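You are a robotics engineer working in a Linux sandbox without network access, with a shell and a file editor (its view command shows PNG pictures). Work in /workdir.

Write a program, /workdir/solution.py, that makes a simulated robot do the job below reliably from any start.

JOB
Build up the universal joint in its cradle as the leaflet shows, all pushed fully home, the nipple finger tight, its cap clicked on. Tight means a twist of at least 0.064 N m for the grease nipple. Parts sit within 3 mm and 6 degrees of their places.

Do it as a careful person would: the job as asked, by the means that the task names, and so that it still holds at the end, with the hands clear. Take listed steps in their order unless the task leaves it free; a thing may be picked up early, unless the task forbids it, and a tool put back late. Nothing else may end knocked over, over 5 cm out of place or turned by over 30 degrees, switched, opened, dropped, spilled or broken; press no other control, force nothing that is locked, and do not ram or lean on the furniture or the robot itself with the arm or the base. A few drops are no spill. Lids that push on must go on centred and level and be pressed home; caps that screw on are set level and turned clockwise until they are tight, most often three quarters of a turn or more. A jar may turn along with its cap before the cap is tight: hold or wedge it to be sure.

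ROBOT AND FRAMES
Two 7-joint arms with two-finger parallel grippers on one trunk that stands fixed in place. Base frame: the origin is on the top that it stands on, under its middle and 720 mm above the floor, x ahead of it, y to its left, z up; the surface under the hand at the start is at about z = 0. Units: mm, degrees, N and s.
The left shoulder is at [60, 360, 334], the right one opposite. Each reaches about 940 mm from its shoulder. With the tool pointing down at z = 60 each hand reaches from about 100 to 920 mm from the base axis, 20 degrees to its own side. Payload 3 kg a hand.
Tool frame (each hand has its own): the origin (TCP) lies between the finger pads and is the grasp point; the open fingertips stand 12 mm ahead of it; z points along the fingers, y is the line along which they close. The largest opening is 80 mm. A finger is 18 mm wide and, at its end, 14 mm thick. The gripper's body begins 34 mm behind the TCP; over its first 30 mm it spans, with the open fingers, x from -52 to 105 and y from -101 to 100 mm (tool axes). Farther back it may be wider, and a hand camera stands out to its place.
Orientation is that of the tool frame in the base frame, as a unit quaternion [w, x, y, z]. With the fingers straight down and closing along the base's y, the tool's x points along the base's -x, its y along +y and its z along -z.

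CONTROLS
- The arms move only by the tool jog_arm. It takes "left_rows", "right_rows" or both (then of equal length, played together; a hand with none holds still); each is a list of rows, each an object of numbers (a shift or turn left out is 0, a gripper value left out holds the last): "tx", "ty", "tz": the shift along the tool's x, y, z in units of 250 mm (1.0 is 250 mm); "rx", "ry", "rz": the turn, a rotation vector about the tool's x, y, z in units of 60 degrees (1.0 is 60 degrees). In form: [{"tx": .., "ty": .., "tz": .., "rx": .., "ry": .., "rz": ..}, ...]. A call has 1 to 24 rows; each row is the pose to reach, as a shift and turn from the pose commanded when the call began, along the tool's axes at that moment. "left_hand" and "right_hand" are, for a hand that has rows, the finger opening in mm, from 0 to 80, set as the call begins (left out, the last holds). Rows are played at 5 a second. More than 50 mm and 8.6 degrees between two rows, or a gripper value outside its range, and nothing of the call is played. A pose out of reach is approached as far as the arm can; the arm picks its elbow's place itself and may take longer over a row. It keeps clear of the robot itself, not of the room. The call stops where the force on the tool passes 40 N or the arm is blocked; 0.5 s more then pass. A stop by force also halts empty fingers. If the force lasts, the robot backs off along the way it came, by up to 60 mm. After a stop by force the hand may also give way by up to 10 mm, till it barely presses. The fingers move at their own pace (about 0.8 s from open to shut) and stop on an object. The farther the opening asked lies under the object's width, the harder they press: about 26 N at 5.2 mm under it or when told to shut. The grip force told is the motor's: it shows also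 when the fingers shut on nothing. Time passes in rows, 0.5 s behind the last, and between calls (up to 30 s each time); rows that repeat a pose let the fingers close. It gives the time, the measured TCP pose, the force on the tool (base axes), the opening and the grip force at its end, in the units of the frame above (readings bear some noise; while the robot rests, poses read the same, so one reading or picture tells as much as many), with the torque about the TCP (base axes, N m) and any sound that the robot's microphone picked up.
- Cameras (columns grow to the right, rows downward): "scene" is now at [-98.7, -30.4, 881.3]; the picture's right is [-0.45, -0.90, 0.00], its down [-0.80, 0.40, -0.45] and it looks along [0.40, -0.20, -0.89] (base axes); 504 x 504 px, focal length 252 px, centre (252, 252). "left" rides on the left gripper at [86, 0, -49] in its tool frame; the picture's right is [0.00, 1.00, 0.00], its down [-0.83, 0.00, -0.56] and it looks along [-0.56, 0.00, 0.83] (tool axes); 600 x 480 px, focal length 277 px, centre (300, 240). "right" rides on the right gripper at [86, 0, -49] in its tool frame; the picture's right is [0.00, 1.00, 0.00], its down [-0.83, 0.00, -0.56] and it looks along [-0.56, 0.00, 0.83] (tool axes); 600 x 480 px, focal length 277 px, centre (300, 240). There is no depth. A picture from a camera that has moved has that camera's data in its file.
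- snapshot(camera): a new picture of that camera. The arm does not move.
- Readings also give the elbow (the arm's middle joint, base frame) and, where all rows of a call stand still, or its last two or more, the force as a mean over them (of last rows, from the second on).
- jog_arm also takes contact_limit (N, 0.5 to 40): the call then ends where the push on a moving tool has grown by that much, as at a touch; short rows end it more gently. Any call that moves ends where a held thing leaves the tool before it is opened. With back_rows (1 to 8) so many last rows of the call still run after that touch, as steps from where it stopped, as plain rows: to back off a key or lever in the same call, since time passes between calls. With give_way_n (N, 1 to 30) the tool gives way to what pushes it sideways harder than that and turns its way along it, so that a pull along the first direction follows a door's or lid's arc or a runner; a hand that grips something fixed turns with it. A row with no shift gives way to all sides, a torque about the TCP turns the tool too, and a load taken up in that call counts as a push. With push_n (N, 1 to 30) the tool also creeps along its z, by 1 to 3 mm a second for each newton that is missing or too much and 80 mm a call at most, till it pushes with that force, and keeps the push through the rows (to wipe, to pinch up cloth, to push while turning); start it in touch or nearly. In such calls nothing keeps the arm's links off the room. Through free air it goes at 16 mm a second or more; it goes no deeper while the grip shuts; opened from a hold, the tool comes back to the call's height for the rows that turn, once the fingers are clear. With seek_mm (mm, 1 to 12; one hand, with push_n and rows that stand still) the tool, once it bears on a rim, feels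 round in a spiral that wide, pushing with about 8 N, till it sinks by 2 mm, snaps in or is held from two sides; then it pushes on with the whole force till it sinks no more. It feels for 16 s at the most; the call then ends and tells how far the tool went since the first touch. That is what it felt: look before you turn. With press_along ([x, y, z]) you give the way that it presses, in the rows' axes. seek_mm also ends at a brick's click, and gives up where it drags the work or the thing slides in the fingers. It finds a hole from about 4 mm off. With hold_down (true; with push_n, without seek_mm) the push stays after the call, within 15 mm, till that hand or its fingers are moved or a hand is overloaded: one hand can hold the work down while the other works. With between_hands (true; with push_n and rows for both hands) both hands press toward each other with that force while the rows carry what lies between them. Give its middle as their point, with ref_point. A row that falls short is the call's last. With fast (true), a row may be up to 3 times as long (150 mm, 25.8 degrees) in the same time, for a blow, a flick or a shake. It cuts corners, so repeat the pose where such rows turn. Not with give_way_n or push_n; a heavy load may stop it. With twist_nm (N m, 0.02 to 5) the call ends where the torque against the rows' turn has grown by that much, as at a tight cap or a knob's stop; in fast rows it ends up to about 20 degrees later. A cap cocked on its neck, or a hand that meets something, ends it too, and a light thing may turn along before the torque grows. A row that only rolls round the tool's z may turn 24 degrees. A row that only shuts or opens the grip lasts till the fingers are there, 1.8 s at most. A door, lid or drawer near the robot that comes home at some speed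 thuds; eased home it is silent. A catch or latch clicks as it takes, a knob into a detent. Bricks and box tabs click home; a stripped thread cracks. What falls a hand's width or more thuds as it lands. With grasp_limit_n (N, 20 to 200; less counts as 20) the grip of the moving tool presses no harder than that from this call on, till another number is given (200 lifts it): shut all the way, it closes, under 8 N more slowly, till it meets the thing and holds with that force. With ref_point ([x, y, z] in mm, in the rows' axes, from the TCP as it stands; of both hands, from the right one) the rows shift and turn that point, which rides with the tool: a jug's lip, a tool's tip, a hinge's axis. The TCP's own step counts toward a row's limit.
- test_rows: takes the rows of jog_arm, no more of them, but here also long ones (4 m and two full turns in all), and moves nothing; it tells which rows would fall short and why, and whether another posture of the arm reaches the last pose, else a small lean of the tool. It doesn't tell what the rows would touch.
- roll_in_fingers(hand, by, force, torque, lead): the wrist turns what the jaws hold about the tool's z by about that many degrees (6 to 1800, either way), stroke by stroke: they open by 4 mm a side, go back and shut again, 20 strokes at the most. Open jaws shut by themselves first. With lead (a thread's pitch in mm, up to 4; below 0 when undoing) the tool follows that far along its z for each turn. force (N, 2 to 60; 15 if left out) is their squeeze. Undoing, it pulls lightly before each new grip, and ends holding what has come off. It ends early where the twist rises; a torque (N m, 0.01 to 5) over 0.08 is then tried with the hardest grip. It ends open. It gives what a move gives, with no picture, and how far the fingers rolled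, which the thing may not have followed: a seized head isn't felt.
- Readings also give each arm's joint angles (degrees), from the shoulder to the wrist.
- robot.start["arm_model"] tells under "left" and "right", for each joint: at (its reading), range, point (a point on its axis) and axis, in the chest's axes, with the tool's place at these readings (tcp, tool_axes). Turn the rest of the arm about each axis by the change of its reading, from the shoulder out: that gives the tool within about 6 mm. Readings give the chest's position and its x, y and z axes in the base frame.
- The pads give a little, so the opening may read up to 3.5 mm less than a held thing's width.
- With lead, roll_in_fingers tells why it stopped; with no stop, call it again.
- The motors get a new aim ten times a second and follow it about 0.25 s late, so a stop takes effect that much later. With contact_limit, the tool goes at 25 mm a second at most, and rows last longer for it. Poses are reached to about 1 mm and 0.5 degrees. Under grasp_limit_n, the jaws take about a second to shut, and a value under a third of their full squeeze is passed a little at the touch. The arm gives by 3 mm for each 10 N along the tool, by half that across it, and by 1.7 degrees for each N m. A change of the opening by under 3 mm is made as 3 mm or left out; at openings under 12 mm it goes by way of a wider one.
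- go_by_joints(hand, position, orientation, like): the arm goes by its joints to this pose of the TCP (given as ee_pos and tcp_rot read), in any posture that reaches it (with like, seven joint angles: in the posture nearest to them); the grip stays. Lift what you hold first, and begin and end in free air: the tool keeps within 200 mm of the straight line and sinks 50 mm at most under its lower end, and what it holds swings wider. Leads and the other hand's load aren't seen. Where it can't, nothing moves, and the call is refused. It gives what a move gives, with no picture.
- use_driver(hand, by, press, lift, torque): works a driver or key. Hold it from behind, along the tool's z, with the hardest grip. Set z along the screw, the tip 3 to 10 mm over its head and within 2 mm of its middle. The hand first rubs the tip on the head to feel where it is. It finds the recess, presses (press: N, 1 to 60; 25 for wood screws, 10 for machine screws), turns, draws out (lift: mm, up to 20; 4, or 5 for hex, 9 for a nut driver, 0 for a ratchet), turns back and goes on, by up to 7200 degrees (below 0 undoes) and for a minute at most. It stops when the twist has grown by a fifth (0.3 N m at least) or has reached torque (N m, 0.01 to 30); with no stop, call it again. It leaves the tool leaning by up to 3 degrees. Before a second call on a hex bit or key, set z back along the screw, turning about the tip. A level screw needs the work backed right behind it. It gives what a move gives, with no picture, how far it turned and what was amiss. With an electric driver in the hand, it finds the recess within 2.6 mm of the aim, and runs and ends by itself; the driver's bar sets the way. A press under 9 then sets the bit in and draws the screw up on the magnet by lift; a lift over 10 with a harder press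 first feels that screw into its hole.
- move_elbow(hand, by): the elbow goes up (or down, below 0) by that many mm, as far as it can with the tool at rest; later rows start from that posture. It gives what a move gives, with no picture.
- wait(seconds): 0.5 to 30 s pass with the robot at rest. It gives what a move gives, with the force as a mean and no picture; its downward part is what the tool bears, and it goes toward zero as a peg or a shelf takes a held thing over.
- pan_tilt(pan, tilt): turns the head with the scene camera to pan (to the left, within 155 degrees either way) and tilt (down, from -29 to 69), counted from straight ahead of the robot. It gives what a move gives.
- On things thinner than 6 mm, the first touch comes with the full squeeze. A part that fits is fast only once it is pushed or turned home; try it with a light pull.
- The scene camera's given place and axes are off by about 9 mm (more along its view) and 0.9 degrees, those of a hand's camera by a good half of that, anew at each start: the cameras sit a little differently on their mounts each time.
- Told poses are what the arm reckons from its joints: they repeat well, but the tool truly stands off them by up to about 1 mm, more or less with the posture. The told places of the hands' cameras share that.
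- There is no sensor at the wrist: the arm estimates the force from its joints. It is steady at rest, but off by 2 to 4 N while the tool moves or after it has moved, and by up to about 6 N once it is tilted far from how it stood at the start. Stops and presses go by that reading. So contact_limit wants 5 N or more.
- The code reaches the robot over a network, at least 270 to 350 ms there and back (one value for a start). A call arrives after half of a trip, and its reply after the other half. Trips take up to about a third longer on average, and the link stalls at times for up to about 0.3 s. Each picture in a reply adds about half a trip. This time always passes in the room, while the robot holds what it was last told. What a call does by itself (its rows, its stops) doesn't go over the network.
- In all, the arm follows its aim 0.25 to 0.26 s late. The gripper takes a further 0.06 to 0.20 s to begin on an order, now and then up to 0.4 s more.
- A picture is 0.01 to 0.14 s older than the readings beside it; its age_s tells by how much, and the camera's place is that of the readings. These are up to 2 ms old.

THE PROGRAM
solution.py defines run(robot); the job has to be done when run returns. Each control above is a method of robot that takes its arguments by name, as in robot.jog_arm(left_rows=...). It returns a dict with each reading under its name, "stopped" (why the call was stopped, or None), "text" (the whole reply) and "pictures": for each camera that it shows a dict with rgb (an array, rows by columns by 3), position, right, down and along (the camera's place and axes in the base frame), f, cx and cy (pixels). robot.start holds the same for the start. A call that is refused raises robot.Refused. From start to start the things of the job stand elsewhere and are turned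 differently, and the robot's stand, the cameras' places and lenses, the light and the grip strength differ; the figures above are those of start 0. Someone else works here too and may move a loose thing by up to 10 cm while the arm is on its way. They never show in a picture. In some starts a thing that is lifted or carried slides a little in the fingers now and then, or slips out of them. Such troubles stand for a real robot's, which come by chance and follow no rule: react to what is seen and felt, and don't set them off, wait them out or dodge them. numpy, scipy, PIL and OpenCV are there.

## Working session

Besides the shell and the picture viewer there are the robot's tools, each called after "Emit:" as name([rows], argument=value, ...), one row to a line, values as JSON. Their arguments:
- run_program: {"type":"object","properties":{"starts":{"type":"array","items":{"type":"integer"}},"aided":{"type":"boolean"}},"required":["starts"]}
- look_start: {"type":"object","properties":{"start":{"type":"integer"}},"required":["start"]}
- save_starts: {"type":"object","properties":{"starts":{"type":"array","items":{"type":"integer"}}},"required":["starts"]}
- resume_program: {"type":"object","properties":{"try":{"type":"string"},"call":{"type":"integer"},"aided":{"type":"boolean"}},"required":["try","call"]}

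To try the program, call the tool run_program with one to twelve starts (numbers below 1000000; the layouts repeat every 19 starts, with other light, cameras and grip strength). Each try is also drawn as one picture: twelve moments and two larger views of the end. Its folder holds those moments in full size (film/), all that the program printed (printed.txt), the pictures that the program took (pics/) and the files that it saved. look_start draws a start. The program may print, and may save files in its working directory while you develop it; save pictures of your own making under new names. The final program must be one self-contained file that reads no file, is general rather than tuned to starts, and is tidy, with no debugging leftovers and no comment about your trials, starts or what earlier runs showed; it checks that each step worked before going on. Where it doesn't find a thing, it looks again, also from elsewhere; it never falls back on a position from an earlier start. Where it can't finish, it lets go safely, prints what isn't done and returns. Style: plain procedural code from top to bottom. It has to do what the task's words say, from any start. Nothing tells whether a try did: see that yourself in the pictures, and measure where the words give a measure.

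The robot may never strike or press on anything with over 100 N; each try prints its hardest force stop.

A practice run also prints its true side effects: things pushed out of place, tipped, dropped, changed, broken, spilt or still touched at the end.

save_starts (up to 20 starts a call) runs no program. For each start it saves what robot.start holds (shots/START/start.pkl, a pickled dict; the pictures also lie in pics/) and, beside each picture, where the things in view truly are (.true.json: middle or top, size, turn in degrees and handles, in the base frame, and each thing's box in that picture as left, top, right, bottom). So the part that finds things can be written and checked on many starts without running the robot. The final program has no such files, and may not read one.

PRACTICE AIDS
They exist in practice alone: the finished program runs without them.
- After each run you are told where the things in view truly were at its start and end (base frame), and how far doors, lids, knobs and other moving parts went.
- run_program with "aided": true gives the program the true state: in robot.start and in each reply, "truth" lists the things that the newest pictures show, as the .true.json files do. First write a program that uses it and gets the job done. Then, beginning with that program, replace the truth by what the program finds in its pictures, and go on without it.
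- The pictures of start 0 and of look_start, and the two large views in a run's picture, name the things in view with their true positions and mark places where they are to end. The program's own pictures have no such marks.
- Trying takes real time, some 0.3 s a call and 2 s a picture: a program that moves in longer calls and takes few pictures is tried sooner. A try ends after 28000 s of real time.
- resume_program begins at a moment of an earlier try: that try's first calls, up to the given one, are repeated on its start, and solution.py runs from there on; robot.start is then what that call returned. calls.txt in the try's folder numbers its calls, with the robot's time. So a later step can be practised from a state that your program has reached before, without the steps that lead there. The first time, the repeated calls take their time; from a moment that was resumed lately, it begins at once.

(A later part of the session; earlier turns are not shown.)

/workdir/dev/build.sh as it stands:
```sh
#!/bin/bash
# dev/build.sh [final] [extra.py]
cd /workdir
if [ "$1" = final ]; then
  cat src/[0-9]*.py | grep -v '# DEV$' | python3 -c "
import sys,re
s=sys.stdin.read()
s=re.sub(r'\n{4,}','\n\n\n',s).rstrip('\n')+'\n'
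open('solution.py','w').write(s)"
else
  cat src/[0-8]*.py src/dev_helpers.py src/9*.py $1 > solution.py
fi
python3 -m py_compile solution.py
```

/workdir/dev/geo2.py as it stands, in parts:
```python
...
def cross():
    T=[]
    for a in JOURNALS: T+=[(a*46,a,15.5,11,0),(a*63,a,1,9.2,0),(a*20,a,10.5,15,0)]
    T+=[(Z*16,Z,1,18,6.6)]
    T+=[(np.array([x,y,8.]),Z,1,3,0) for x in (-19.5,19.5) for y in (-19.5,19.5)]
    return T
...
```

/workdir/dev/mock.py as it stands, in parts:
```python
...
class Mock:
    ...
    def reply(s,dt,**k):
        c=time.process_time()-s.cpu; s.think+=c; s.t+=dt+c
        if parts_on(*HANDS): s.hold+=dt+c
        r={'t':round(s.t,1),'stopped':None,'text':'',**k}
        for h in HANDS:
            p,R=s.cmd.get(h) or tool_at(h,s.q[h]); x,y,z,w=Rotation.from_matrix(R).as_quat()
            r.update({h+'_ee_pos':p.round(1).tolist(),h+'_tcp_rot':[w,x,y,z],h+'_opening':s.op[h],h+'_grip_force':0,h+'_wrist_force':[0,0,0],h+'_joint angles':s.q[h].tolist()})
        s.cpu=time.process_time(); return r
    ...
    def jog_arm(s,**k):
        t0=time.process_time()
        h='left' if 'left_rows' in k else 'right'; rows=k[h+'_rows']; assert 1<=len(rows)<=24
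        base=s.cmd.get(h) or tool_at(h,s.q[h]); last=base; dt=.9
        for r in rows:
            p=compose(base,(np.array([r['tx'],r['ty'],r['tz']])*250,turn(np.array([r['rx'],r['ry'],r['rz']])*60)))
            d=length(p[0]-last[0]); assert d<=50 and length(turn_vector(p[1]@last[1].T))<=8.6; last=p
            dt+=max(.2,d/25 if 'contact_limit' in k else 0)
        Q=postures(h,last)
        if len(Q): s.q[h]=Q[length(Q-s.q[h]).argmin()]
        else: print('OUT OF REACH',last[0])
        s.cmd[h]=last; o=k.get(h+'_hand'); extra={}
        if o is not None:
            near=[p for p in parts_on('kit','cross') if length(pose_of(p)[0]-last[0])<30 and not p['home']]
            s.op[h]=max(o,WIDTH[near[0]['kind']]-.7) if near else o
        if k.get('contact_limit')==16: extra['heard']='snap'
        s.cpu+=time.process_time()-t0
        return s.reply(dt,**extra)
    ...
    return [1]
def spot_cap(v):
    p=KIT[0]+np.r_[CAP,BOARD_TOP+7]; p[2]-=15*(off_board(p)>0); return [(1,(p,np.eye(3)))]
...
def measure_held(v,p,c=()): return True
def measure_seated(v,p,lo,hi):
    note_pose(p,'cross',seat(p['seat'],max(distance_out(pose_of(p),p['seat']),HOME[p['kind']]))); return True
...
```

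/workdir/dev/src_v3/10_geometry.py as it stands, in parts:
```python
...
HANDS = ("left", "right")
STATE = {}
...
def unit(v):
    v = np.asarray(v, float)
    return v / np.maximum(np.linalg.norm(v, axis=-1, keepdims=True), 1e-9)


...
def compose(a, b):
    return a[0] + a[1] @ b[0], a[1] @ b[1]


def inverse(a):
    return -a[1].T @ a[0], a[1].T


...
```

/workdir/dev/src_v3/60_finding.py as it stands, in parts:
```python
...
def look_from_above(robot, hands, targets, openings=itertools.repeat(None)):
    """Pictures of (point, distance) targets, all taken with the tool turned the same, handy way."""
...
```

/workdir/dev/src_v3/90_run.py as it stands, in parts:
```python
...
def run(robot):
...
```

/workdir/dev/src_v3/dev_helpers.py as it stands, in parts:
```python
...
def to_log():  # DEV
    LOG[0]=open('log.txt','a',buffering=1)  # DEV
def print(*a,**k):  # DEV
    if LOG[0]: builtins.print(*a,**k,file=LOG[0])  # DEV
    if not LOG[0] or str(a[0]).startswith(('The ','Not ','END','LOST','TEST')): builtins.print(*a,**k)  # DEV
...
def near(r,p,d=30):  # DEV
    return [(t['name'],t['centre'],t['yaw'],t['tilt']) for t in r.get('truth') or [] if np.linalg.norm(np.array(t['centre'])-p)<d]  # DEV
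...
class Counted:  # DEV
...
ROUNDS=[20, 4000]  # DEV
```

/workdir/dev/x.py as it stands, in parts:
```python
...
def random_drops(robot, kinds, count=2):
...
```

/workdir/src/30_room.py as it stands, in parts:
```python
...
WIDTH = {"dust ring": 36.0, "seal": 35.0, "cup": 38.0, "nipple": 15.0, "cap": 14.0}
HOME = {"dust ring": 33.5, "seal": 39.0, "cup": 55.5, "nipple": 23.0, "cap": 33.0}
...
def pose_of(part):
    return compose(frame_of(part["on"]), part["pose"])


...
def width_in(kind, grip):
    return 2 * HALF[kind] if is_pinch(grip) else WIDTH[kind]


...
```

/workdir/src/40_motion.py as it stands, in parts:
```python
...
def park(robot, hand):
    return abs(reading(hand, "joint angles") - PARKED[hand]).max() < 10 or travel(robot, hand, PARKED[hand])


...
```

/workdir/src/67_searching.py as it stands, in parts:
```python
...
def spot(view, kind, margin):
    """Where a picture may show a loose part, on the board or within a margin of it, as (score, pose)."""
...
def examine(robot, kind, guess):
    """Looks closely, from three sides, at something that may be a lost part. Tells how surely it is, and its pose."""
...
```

```bash
cd /workdir; python3 - <<'EOF'
s=open('dev/mock.py').read()
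s=s.replace("h+'_grip_force':0,","h+'_grip_force':20,")
s=s.replace("s.op[h]=max(o,WIDTH[near[0]['kind']]-.7) if near else o","s.op[h]=max(o,width_in(near[0]['kind'],compose(inverse(pose_of(near[0])),last))-.7) if near else o")
s=s.replace("def spot_cap(v):","def spot(v,k,m):")
s=s.replace("def measure_seated(v,p,lo,hi):","def examine(robot,kind,guess):\n    assert look_from_above(robot,HANDS,[(guess+unit((guess-STATE['cross'][0])*[1,1,0]+X)*o+np.cross(Z,unit((guess-STATE['cross'][0])*[1,1,0]+X))*s_,190) for o,s_ in ((0,-70),(80,0),(0,70))],[80]*3)\n    return 1,(pose_of([p for p in STATE['parts'] if p['on'] is None][0]))\ndef measure_seated(v,p,lo,hi,d=0):")
s=s.replace("run(R);","def to_log(): pass\nrun(R);")
open('dev/mock.py','w').write(s)
EOF
cat > dev/mock_all.sh <<'EOF'
#!/bin/bash
cd /workdir
one(){ python3 dev/mock.py $@ > /tmp/mock_$1_$2.txt 2>&1; echo "layout $@: $(grep -a '   plan' /tmp/mock_$1_$2.txt | awk '{printf "%s%s ",($2=="None"?"D":""),$NF}') | $(grep -ac '^STEP' /tmp/mock_$1_$2.txt) steps; $(tail -3 /tmp/mock_$1_$2.txt | tr '\n' ' ' | cut -c1-110)"; }
(one 0 0 142 -248; one 50 0 -149 -131; one 0 -50 -14 -88; one 0 -150 0 79) & (one 50 -50 75 -114; one 0 -100 60 26; one 50 -100 67 -38); wait
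EOF
chmod +x dev/mock_all.sh; time dev/mock_all.sh
```

```text
layout 50 -50 75 -114: 1.07 1.16 1.15 1.15 1.14 1.26 1.27 1.27 1.0 0.29 0.98 0.81 1.03 1.07  | 38 steps; The universal joint is built up. END 780.8 calls 287 think 26.230287259999994 hold 236.07882955699833 pics 92 
layout 0 0 142 -248: 1.08 1.18 1.16 1.17 1.15 1.09 1.23 1.28 0.41 0.53 0.41 0.81 1.26 0.92  | 38 steps; The universal joint is built up. END 775.7 calls 281 think 31.252251456000003 hold 235.69575838105288 pics 92 
layout 0 -100 60 26: 1.06 1.16 1.16 1.15 1.14 1.27 1.28 1.27 0.79 0.86 0.27 0.81 0.96 0.94  | 38 steps; The universal joint is built up. END 823.7 calls 304 think 26.483183092999997 hold 240.18311724451544 pics 96 
layout 50 0 -149 -131: 1.08 1.17 1.21 1.15 1.14 1.17 1.3 1.27 1.1 0.94 0.86 0.8 1.13 -0.3  | 38 steps; The universal joint is built up. END 817.2 calls 307 think 29.274408347999955 hold 235.94443969603324 pics 92 
layout 50 -100 67 -38: 1.06 1.16 1.15 1.14 1.12 1.26 1.26 1.25 0.61 0.46 0.95 0.85 0.94 0.94  | 38 steps; The universal joint is built up. END 806.9 calls 307 think 23.016115027000026 hold 236.28355836539788 pics 92 
layout 0 -50 -14 -88: 1.07 1.16 1.16 1.17 1.16 1.27 1.3 1.25 -0.19 1.13 0.6 0.41 0.65 1.12 -0.04  | 40 steps; The universal joint is built up. END 858.3 calls 328 think 27.632725351000012 hold 253.7392688199635 pics 96 
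layout 0 -150 0 79: 0.59 1.15 1.15 1.15 0.6 1.26 1.25 1.23 -0.05 1.12 0.9 0.5 0.84 0.89 0.82  | 40 steps; The universal joint is built up. END 897.3 calls 346 think 27.02636057600001 hold 253.7084586075736 pics 100 
real	1m58.446s
user	3m10.552s
sys	0m5.547s
```

```bash
cd /workdir; cat dev/x.py | tail -12; cat > dev/x_run_rand.py <<'EOF'

def run(robot):
    robot = Counted(robot); to_log(); ROUNDS[:] = [14, 2600]
    random_drops(robot, list(HOME), 2)
    for hand in HANDS: park(robot, hand)
    print('END', STATE["readings"]["t"])
EOF
cat dev/x_rand.py dev/x_run_rand.py > dev/x.py; dev/build.sh dev/x.py
```

```text
        pairs = list(zip(share_out(parts), JOURNALS)) if len(parts) > 1 else [(parts[0], Z)]
        for part, axis in [pairs[k] for k in chosen] if len(parts) > 1 else pairs:
            part["goal"] = axis; part["drop"] = RNG[0].choice(["lift", "mid", "mid", "pre", "seat"]); t = STATE["readings"]["t"]
            ok = install(robot, part)
            print('TEST', kind, axis, ok and part["on"], round(STATE["readings"]["t"] - t), 'calls', CALLS[0])
            for p in parts_on(*HANDS): put_back(robot, p)
            if kind == "nipple" and not (ok and part["on"]): return

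def run(robot):
    robot = Counted(robot); to_log(); ROUNDS[0] = 14
    random_drops(robot, list(HOME), 1)
    print('END', STATE["readings"]["t"])
```

Emit:
run_program(starts=[19,20,30,25], aided=true)

```text
start 19: the program crashed; ended at 2468 s after 1093 calls; force stops 2, the hardest at 40 N; side effects: df bowl was pushed out of place; picture: runs/035_start19/film.png
truly, at the start (base frame, mm): dust ring middle [205.0, -37.0, 33.0], turned -90.0 degrees; rubber seal middle [205.0, 43.0, 33.0], turned -90.0 degrees; needle cup middle [215.0, -335.0, 34.0], turned -90.0 degrees; rubber seal middle [263.0, 43.0, 33.0], turned -90.0 degrees; needle cup middle [215.0, -415.0, 34.0], turned -90.0 degrees; dust ring middle [321.0, -37.0, 33.0], turned -90.0 degrees; rubber seal middle [321.0, 43.0, 33.0], turned -90.0 degrees; needle cup middle [300.0, -335.0, 34.0], turned -90.0 degrees; dust ring middle [379.0, -37.0, 33.0], turned -90.0 degrees; needle cup middle [300.0, -415.0, 34.0], turned -90.0 degrees; grease nipple middle [385.0, -336.0, 33.0], turned -90.0 degrees; dust cap middle [422.0, -434.0, 22.0], turned 57.0 degrees; leaflet middle [773.0, 29.0, 133.0], turned -94.0 degrees; lorry joint cross middle [280.0, -186.0, 94.0], turned -90.0 degrees; pebble middle [605.0, 34.0, 4.0], turned -71.0 degrees; pebble middle [600.0, -27.0, 5.0], turned 53.0 degrees
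truly, at the end (base frame, mm): dust ring middle [205.0, -35.0, 33.0], turned -90.0 degrees; rubber seal middle [205.0, 44.0, 33.0], turned -90.0 degrees; needle cup middle [193.0, -184.0, 34.0], turned 91.0 degrees; rubber seal middle [263.0, 44.0, 33.0], turned -90.0 degrees; needle cup middle [215.0, -411.0, 34.0], turned -90.0 degrees; dust ring middle [301.0, -27.0, 23.0], turned -83.0 degrees; rubber seal middle [241.0, -185.0, 94.0], turned 91.0 degrees; needle cup middle [300.0, -333.0, 34.0], turned -90.0 degrees; dust ring middle [246.0, -185.0, 94.0], turned 91.0 degrees; rubber seal middle [280.0, -220.0, 94.0], turned -179.0 degrees; needle cup middle [300.0, -413.0, 34.0], turned -90.0 degrees; grease nipple middle [385.0, -334.0, 33.0], turned -90.0 degrees; dust cap middle [422.0, -432.0, 22.0], turned 57.0 degrees; scrap tin middle [240.0, 166.0, 33.0], turned -90.0 degrees; filter board middle [300.0, 266.0, 8.0], turned -90.0 degrees; filter cover middle [196.0, 412.0, 106.0], turned -90.0 degrees
The dust ring has slipped out of the fingers.
TEST drop dust ring mid [ 85. 127.  44.] -> [([99.0, 115.0, -72.0], -124.0, 19)]
TEST dust ring [-1. -0. -0.] cross 176 calls 108
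The dust ring has slipped out of the fingers.
TEST drop dust ring seat [  0. -72.  -0.] -> [([-1.0, -71.0, -62.0], 179.0, 90)]
TEST dust ring [-0. -1. -0.] False 708 calls 462
The seal has slipped out of the fingers.
TEST drop seal lift [ 42. 229.  13.] -> [([36.0, 229.0, -59.0], -97.0, 106)]
TEST seal [-1. -0. -0.] cross 312 calls 614
The seal has slipped out of the fingers.
TEST drop seal seat [  1. -71.  -0.] -> [([4.0, -70.0, -62.0], -180.0, 90)]
TEST seal [-0. -1. -0.] cross 536 calls 866
The cup has slipped out of the fingers.
TEST drop cup pre [-89.  -1.  39.] -> []
Traceback (most recent call last):
  File "solution.py", line 1991, in run
    random_drops(robot, list(HOME), 2)
    ~~~~~~~~~~~~^^^^^^^^^^^^^^^^^^^^^^
  File "solution.py", line 1984, in random_drops
    ok = install(robot, part)
  File "solution.py", line 1822, in install
    pick_up(robot, part)
    ~~~~~~~^^^^^^^^^^^^^
  File "solution.py", line 1584, in pick_up
    axis, options = plan_carry(part)
                    ~~~~~~~~~~^^^^^^
  File "solution.py", line 1529, in plan_carry
    options = rescue_options(part)
  File "solution.py", line 1504, in rescue_options
    gaps = grasp_gaps(grasps + [shifted(grasp, Z * 12) for grasp in grasps], fingers, things) if grasps else [[]]
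           ~~~~~~~~~~^^^^^^^^^^^^^^^^^^^^^^^^^^^^^^^^^^^^^^^^^^^^^^^^^^^^^^^^^^^^^^^^^^^^^^^^
  File "solution.py", line 353, in grasp_gaps
    body_gap, finger_gap = np.minimum(cylinder_gap(body, things), ground_gap(body, 15)), cylinder_gap(fingers, things)
                                      ~~~~~~~~~~~~^^^^^^^^^^^^^^
  File "solution.py", line 179, in cylinder_gap
    centre, axis, half, radius = (np.array(column, float) for column in zip(*cylinders))
    ^^^^^^^^^^^^^^^^^^^^^^^^^^
ValueError: not enough values to unpack (expected 4, got 0)

start 20: the program crashed; ended at 1552 s after 623 calls; force stops 3, the hardest at 40 N; side effects: uj cup1 on the floor; df bowl was pushed out of place; df cover is still touched; df nut is still touched; picture: runs/035_start20/film.png
truly, at the start (base frame, mm): dust ring middle [255.0, -87.0, 33.0], turned -90.0 degrees; rubber seal middle [255.0, -7.0, 33.0], turned -90.0 degrees; needle cup middle [265.0, -385.0, 34.0], turned -90.0 degrees; dust ring middle [313.0, -87.0, 33.0], turned -90.0 degrees; rubber seal middle [313.0, -7.0, 33.0], turned -90.0 degrees; needle cup middle [265.0, -465.0, 34.0], turned -90.0 degrees; dust ring middle [371.0, -87.0, 33.0], turned -90.0 degrees; rubber seal middle [371.0, -7.0, 33.0], turned -90.0 degrees; needle cup middle [350.0, -385.0, 34.0], turned -90.0 degrees; dust ring middle [429.0, -87.0, 33.0], turned -90.0 degrees; rubber seal middle [429.0, -7.0, 33.0], turned -90.0 degrees; needle cup middle [350.0, -465.0, 34.0], turned -90.0 degrees; grease nipple middle [435.0, -386.0, 33.0], turned -90.0 degrees; dust cap middle [462.0, -355.0, 22.0], turned -31.0 degrees; lorry joint cross middle [330.0, -236.0, 94.0], turned -90.0 degrees; leaflet middle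 [815.0, 11.0, 133.0], turned -90.0 degrees
truly, at the end (base frame, mm): dust ring middle [330.0, -202.0, 94.0], turned 0.0 degrees; rubber seal middle [330.0, -196.0, 94.0], turned -180.0 degrees; needle cup middle [265.0, -385.0, 34.0], turned -90.0 degrees; dust ring middle [313.0, -87.0, 33.0], turned -90.0 degrees; rubber seal middle [313.0, -7.0, 33.0], turned -90.0 degrees; dust ring middle [330.0, -269.0, 94.0], turned 0.0 degrees; rubber seal middle [371.0, -7.0, 33.0], turned -90.0 degrees; needle cup middle [350.0, -385.0, 34.0], turned -90.0 degrees; rubber seal middle [330.0, -275.0, 94.0], turned 0.0 degrees; needle cup middle [350.0, -465.0, 34.0], turned -90.0 degrees; grease nipple middle [435.0, -386.0, 33.0], turned -90.0 degrees; dust cap middle [462.0, -355.0, 22.0], turned -31.0 degrees; copper washer middle [241.0, 262.0, 143.0], turned -79.0 degrees; wing nut middle [241.0, 262.0, 157.0], turned -93.0 degrees; filter cover middle [242.0, 262.0, 106.0], turned -79.0 degrees; filter body middle [242.0, 262.0, 84.0], turned -79.0 degrees
The dust ring has slipped out of the fingers.
TEST drop dust ring mid [-19.  88.  34.] -> [([-21.0, 87.0, -61.0], -24.0, 90)]
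TEST dust ring [0. 1. 0.] cross 111 calls 76
The dust ring has slipped out of the fingers.
TEST drop dust ring mid [43. 69. 51.] -> [([43.0, 68.0, -61.0], -123.0, 90)]
TEST dust ring [-0. -1. -0.] cross 258 calls 194
The seal has slipped out of the fingers.
TEST drop seal lift [-75. 227.  14.] -> [([-75.0, 226.0, -61.0], -91.0, 92)]
TEST seal [0. 1. 0.] cross 436 calls 393
The seal has slipped out of the fingers.
TEST drop seal mid [69. 47. 43.] -> [([68.0, 47.0, -62.0], -144.0, 90)]
TEST seal [-0. -1. -0.] cross 108 calls 444
The cup has slipped out of the fingers.
TEST drop cup mid [ -43. -261.  101.] -> []
Traceback (most recent call last):
  File "solution.py", line 1991, in run
    random_drops(robot, list(HOME), 2)
    ~~~~~~~~~~~~^^^^^^^^^^^^^^^^^^^^^^
  File "solution.py", line 1984, in random_drops
    ok = install(robot, part)
  File "solution.py", line 1822, in install
    pick_up(robot, part)
    ~~~~~~~^^^^^^^^^^^^^
  File "solution.py", line 1584, in pick_up
    axis, options = plan_carry(part)
                    ~~~~~~~~~~^^^^^^
  File "solution.py", line 1529, in plan_carry
    options = rescue_options(part)
  File "solution.py", line 1504, in rescue_options
    gaps = grasp_gaps(grasps + [shifted(grasp, Z * 12) for grasp in grasps], fingers, things) if grasps else [[]]
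           ~~~~~~~~~~^^^^^^^^^^^^^^^^^^^^^^^^^^^^^^^^^^^^^^^^^^^^^^^^^^^^^^^^^^^^^^^^^^^^^^^^
  File "solution.py", line 353, in grasp_gaps
    body_gap, finger_gap = np.minimum(cylinder_gap(body, things), ground_gap(body, 15)), cylinder_gap(fingers, things)
                                      ~~~~~~~~~~~~^^^^^^^^^^^^^^
  File "solution.py", line 179, in cylinder_gap
    centre, axis, half, radius = (np.array(column, float) for column in zip(*cylinders))
    ^^^^^^^^^^^^^^^^^^^^^^^^^^
ValueError: not enough values to unpack (expected 4, got 0)

start 30: the program ran to its end; ended at 1819 s after 813 calls; force stops 0; side effects: none; picture: runs/035_start30/film.png
truly, at the start (base frame, mm): needle cup middle [215.0, -385.0, 34.0], turned -90.0 degrees; rubber seal middle [263.0, -7.0, 33.0], turned -90.0 degrees; needle cup middle [215.0, -465.0, 34.0], turned -90.0 degrees; dust ring middle [321.0, -87.0, 33.0], turned -90.0 degrees; needle cup middle [300.0, -385.0, 34.0], turned -90.0 degrees; dust ring middle [379.0, -87.0, 33.0], turned -90.0 degrees; rubber seal middle [379.0, -7.0, 33.0], turned -90.0 degrees; needle cup middle [300.0, -465.0, 34.0], turned -90.0 degrees; grease nipple middle [385.0, -386.0, 33.0], turned -90.0 degrees; dust cap middle [266.0, -324.0, 22.0], turned -54.0 degrees; pebble middle [600.0, -77.0, 5.0], turned 53.0 degrees; pebble middle [605.0, -16.0, 4.0], turned -71.0 degrees; lorry joint cross middle [280.0, -236.0, 94.0], turned -90.0 degrees; pebble middle [561.0, -247.0, 4.0], turned -13.0 degrees; leaflet middle [771.0, 6.0, 133.0], turned -97.0 degrees; flange nut middle [492.0, -275.0, 7.0], turned 0.0 degrees
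truly, at the end (base frame, mm): dust ring middle [205.0, -87.0, 33.0], turned -90.0 degrees; rubber seal middle [205.0, -7.0, 33.0], turned -90.0 degrees; needle cup middle [335.0, -235.0, 94.0], turned -90.0 degrees; dust ring middle [313.0, -236.0, 94.0], turned -90.0 degrees; rubber seal middle [218.0, -236.0, 94.0], turned -120.0 degrees; needle cup middle [215.0, -465.0, 34.0], turned -90.0 degrees; dust ring middle [280.0, -269.0, 94.0], turned -180.0 degrees; rubber seal middle [319.0, -235.0, 94.0], turned 90.0 degrees; needle cup middle [300.0, -384.0, 34.0], turned -90.0 degrees; dust ring middle [379.0, -87.0, 33.0], turned -90.0 degrees; rubber seal middle [379.0, -7.0, 33.0], turned -90.0 degrees; needle cup middle [280.0, -291.0, 94.0], turned 0.0 degrees; grease nipple middle [280.0, -236.0, 117.0], turned 92.0 degrees; dust cap middle [280.0, -236.0, 127.0], turned 7.0 degrees; wing nut middle [300.0, 291.0, 157.0], turned -90.0 degrees; copper washer middle [300.0, 291.0, 143.0], turned -90.0 degrees
truly, parts that move: ball stud turns from 0 (shut) to 22 (open) degrees: -0 at the start, -0 to -0 on the way, -0 at the end
The dust ring has slipped out of the fingers.
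TEST drop dust ring mid [45. 44. 56.] -> [([44.0, 44.0, -62.0], -90.0, 90)]
TEST dust ring [1. 0. 0.] cross 194 calls 114
The dust ring has slipped out of the fingers.
TEST drop dust ring lift [ 42. 150.  14.] -> [([41.0, 149.0, -62.0], -90.0, 90)]
TEST dust ring [-0. -1. -0.] cross 114 calls 172
The seal has slipped out of the fingers.
TEST drop seal pre [70. -2. 39.] -> []
TEST seal [1. 0. 0.] cross 279 calls 302
The seal has slipped out of the fingers.
TEST drop seal mid [-41.  44.  49.] -> []
TEST seal [-0. -1. -0.] False 229 calls 405
The cup has slipped out of the fingers.
TEST drop cup seat [83. -1. -0.] -> [([83.0, -1.0, -61.0], -91.0, 90)]
TEST cup [1. 0. 0.] cross 118 calls 464
The cup has slipped out of the fingers.
TEST drop cup mid [  17. -205.   42.] -> []
TEST cup [-0. -1. -0.] cross 399 calls 614
The nipple has slipped out of the fingers.
TEST drop nipple mid [  6. -10.  73.] -> []
TEST nipple [0. 0. 1.] cross 184 calls 663
The cap has slipped out of the fingers.
TEST drop cap lift [ -13. -115.  -10.] -> []
TEST cap [0. 0. 1.] cross 259 calls 809
END 1819.3

start 25: the program ran to its end; ended at 3027 s after 1204 calls; force stops 1, the hardest at 40 N; side effects: df bowl was pushed out of place; picture: runs/035_start25/film.png
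truly, at the start (base frame, mm): 
truly, at the end (base frame, mm): dust ring middle [332.0, -211.0, 94.0], turned 178.0 degrees; rubber seal middle [257.0, -17.0, 33.0], turned -91.0 degrees; needle cup middle [265.0, -393.0, 34.0], turned -90.0 degrees; dust ring middle [315.0, -96.0, 33.0], turned -90.0 degrees; rubber seal middle [333.0, -205.0, 94.0], turned 179.0 degrees; needle cup middle [338.0, -138.0, 34.0], turned 0.0 degrees; dust ring middle [373.0, -97.0, 33.0], turned -90.0 degrees; rubber seal middle [332.0, -18.0, 25.0], turned 143.0 degrees; needle cup middle [350.0, -392.0, 34.0], turned -90.0 degrees; dust ring middle [335.0, -300.0, 21.0], turned 148.0 degrees; rubber seal middle [432.0, -17.0, 33.0], turned -90.0 degrees; needle cup middle [350.0, -473.0, 34.0], turned -90.0 degrees; grease nipple middle [435.0, -394.0, 33.0], turned -90.0 degrees; dust cap middle [280.0, -325.0, 22.0], turned 100.0 degrees; wing nut middle [232.0, 377.0, 157.0], turned -126.0 degrees; copper washer middle [232.0, 377.0, 142.0], turned -126.0 degrees
truly, parts that move: ball stud turns from 0 (shut) to 22 (open) degrees: -0 at the start, -0 to -0 on the way, -0 at the end
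The dust ring has slipped out of the fingers.
TEST drop dust ring lift [-73. 148.  13.] -> [([-96.0, 149.0, -71.0], -95.0, 162)]
TEST dust ring [0. 1. 0.] cross 140 calls 89
The dust ring has slipped out of the fingers.
TEST drop dust ring seat [ -0. -72.  -0.] -> [([5.0, -54.0, -73.0], 149.0, 168)]
TEST dust ring [-0. -1. -0.] False 258 calls 208
The seal has slipped out of the fingers.
TEST drop seal seat [ 0. 73. -1.] -> [([-6.0, 94.0, -76.0], -51.0, 180)]
TEST seal [0. 1. 0.] cross 704 calls 516
The seal has slipped out of the fingers.
TEST drop seal pre [ -0. -72.  38.] -> [([-3.0, -96.0, -77.0], 167.0, 0)]
TEST seal [-0. -1. -0.] False 396 calls 693
The cup has slipped out of the fingers.
TEST drop cup pre [  9. 100.  33.] -> [([7.0, 102.0, -61.0], 0.0, 90)]
LOST cup [0. 1. 0.] 3015.6
TEST cup [0. 1. 0.] None 1481 calls 1202
TEST cup [-0. -1. -0.] False 0 calls 1202
TEST nipple [0. 0. 1.] False 0 calls 1202
END 3026.4
```

```bash
cd /workdir; wc -l src/*; ls runs | tail -20; cat dev/build.sh
```

```text
   75 src/10_geometry.py
  127 src/20_arm.py
  172 src/30_room.py
  251 src/40_motion.py
  228 src/50_vision.py
   95 src/55_models.py
  114 src/60_finding.py
  118 src/65_measuring.py
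  117 src/67_searching.py
  246 src/70_grips.py
  306 src/80_steps.py
   48 src/90_run.py
   45 src/dev_helpers.py
 1942 total
025_start33
025_start34
025_start35
026_start19
027_start19
028_start19
029_start19
030_start19
031_start19
032_start19
033_start19
033_start20
033_start22
033_start30
034_start1048
034_start1053
035_start19
035_start20
035_start25
035_start30
#!/bin/bash
# dev/build.sh [final] [extra.py]
cd /workdir
if [ "$1" = final ]; then
  cat src/[0-9]*.py | grep -v '# DEV$' | python3 -c "
import sys,re
s=sys.stdin.read()
s=re.sub(r'\n{4,}','\n\n\n',s).rstrip('\n')+'\n'
open('solution.py','w').write(s)"
else
  cat src/[0-8]*.py src/dev_helpers.py src/9*.py $1 > solution.py
fi
python3 -m py_compile solution.py
```

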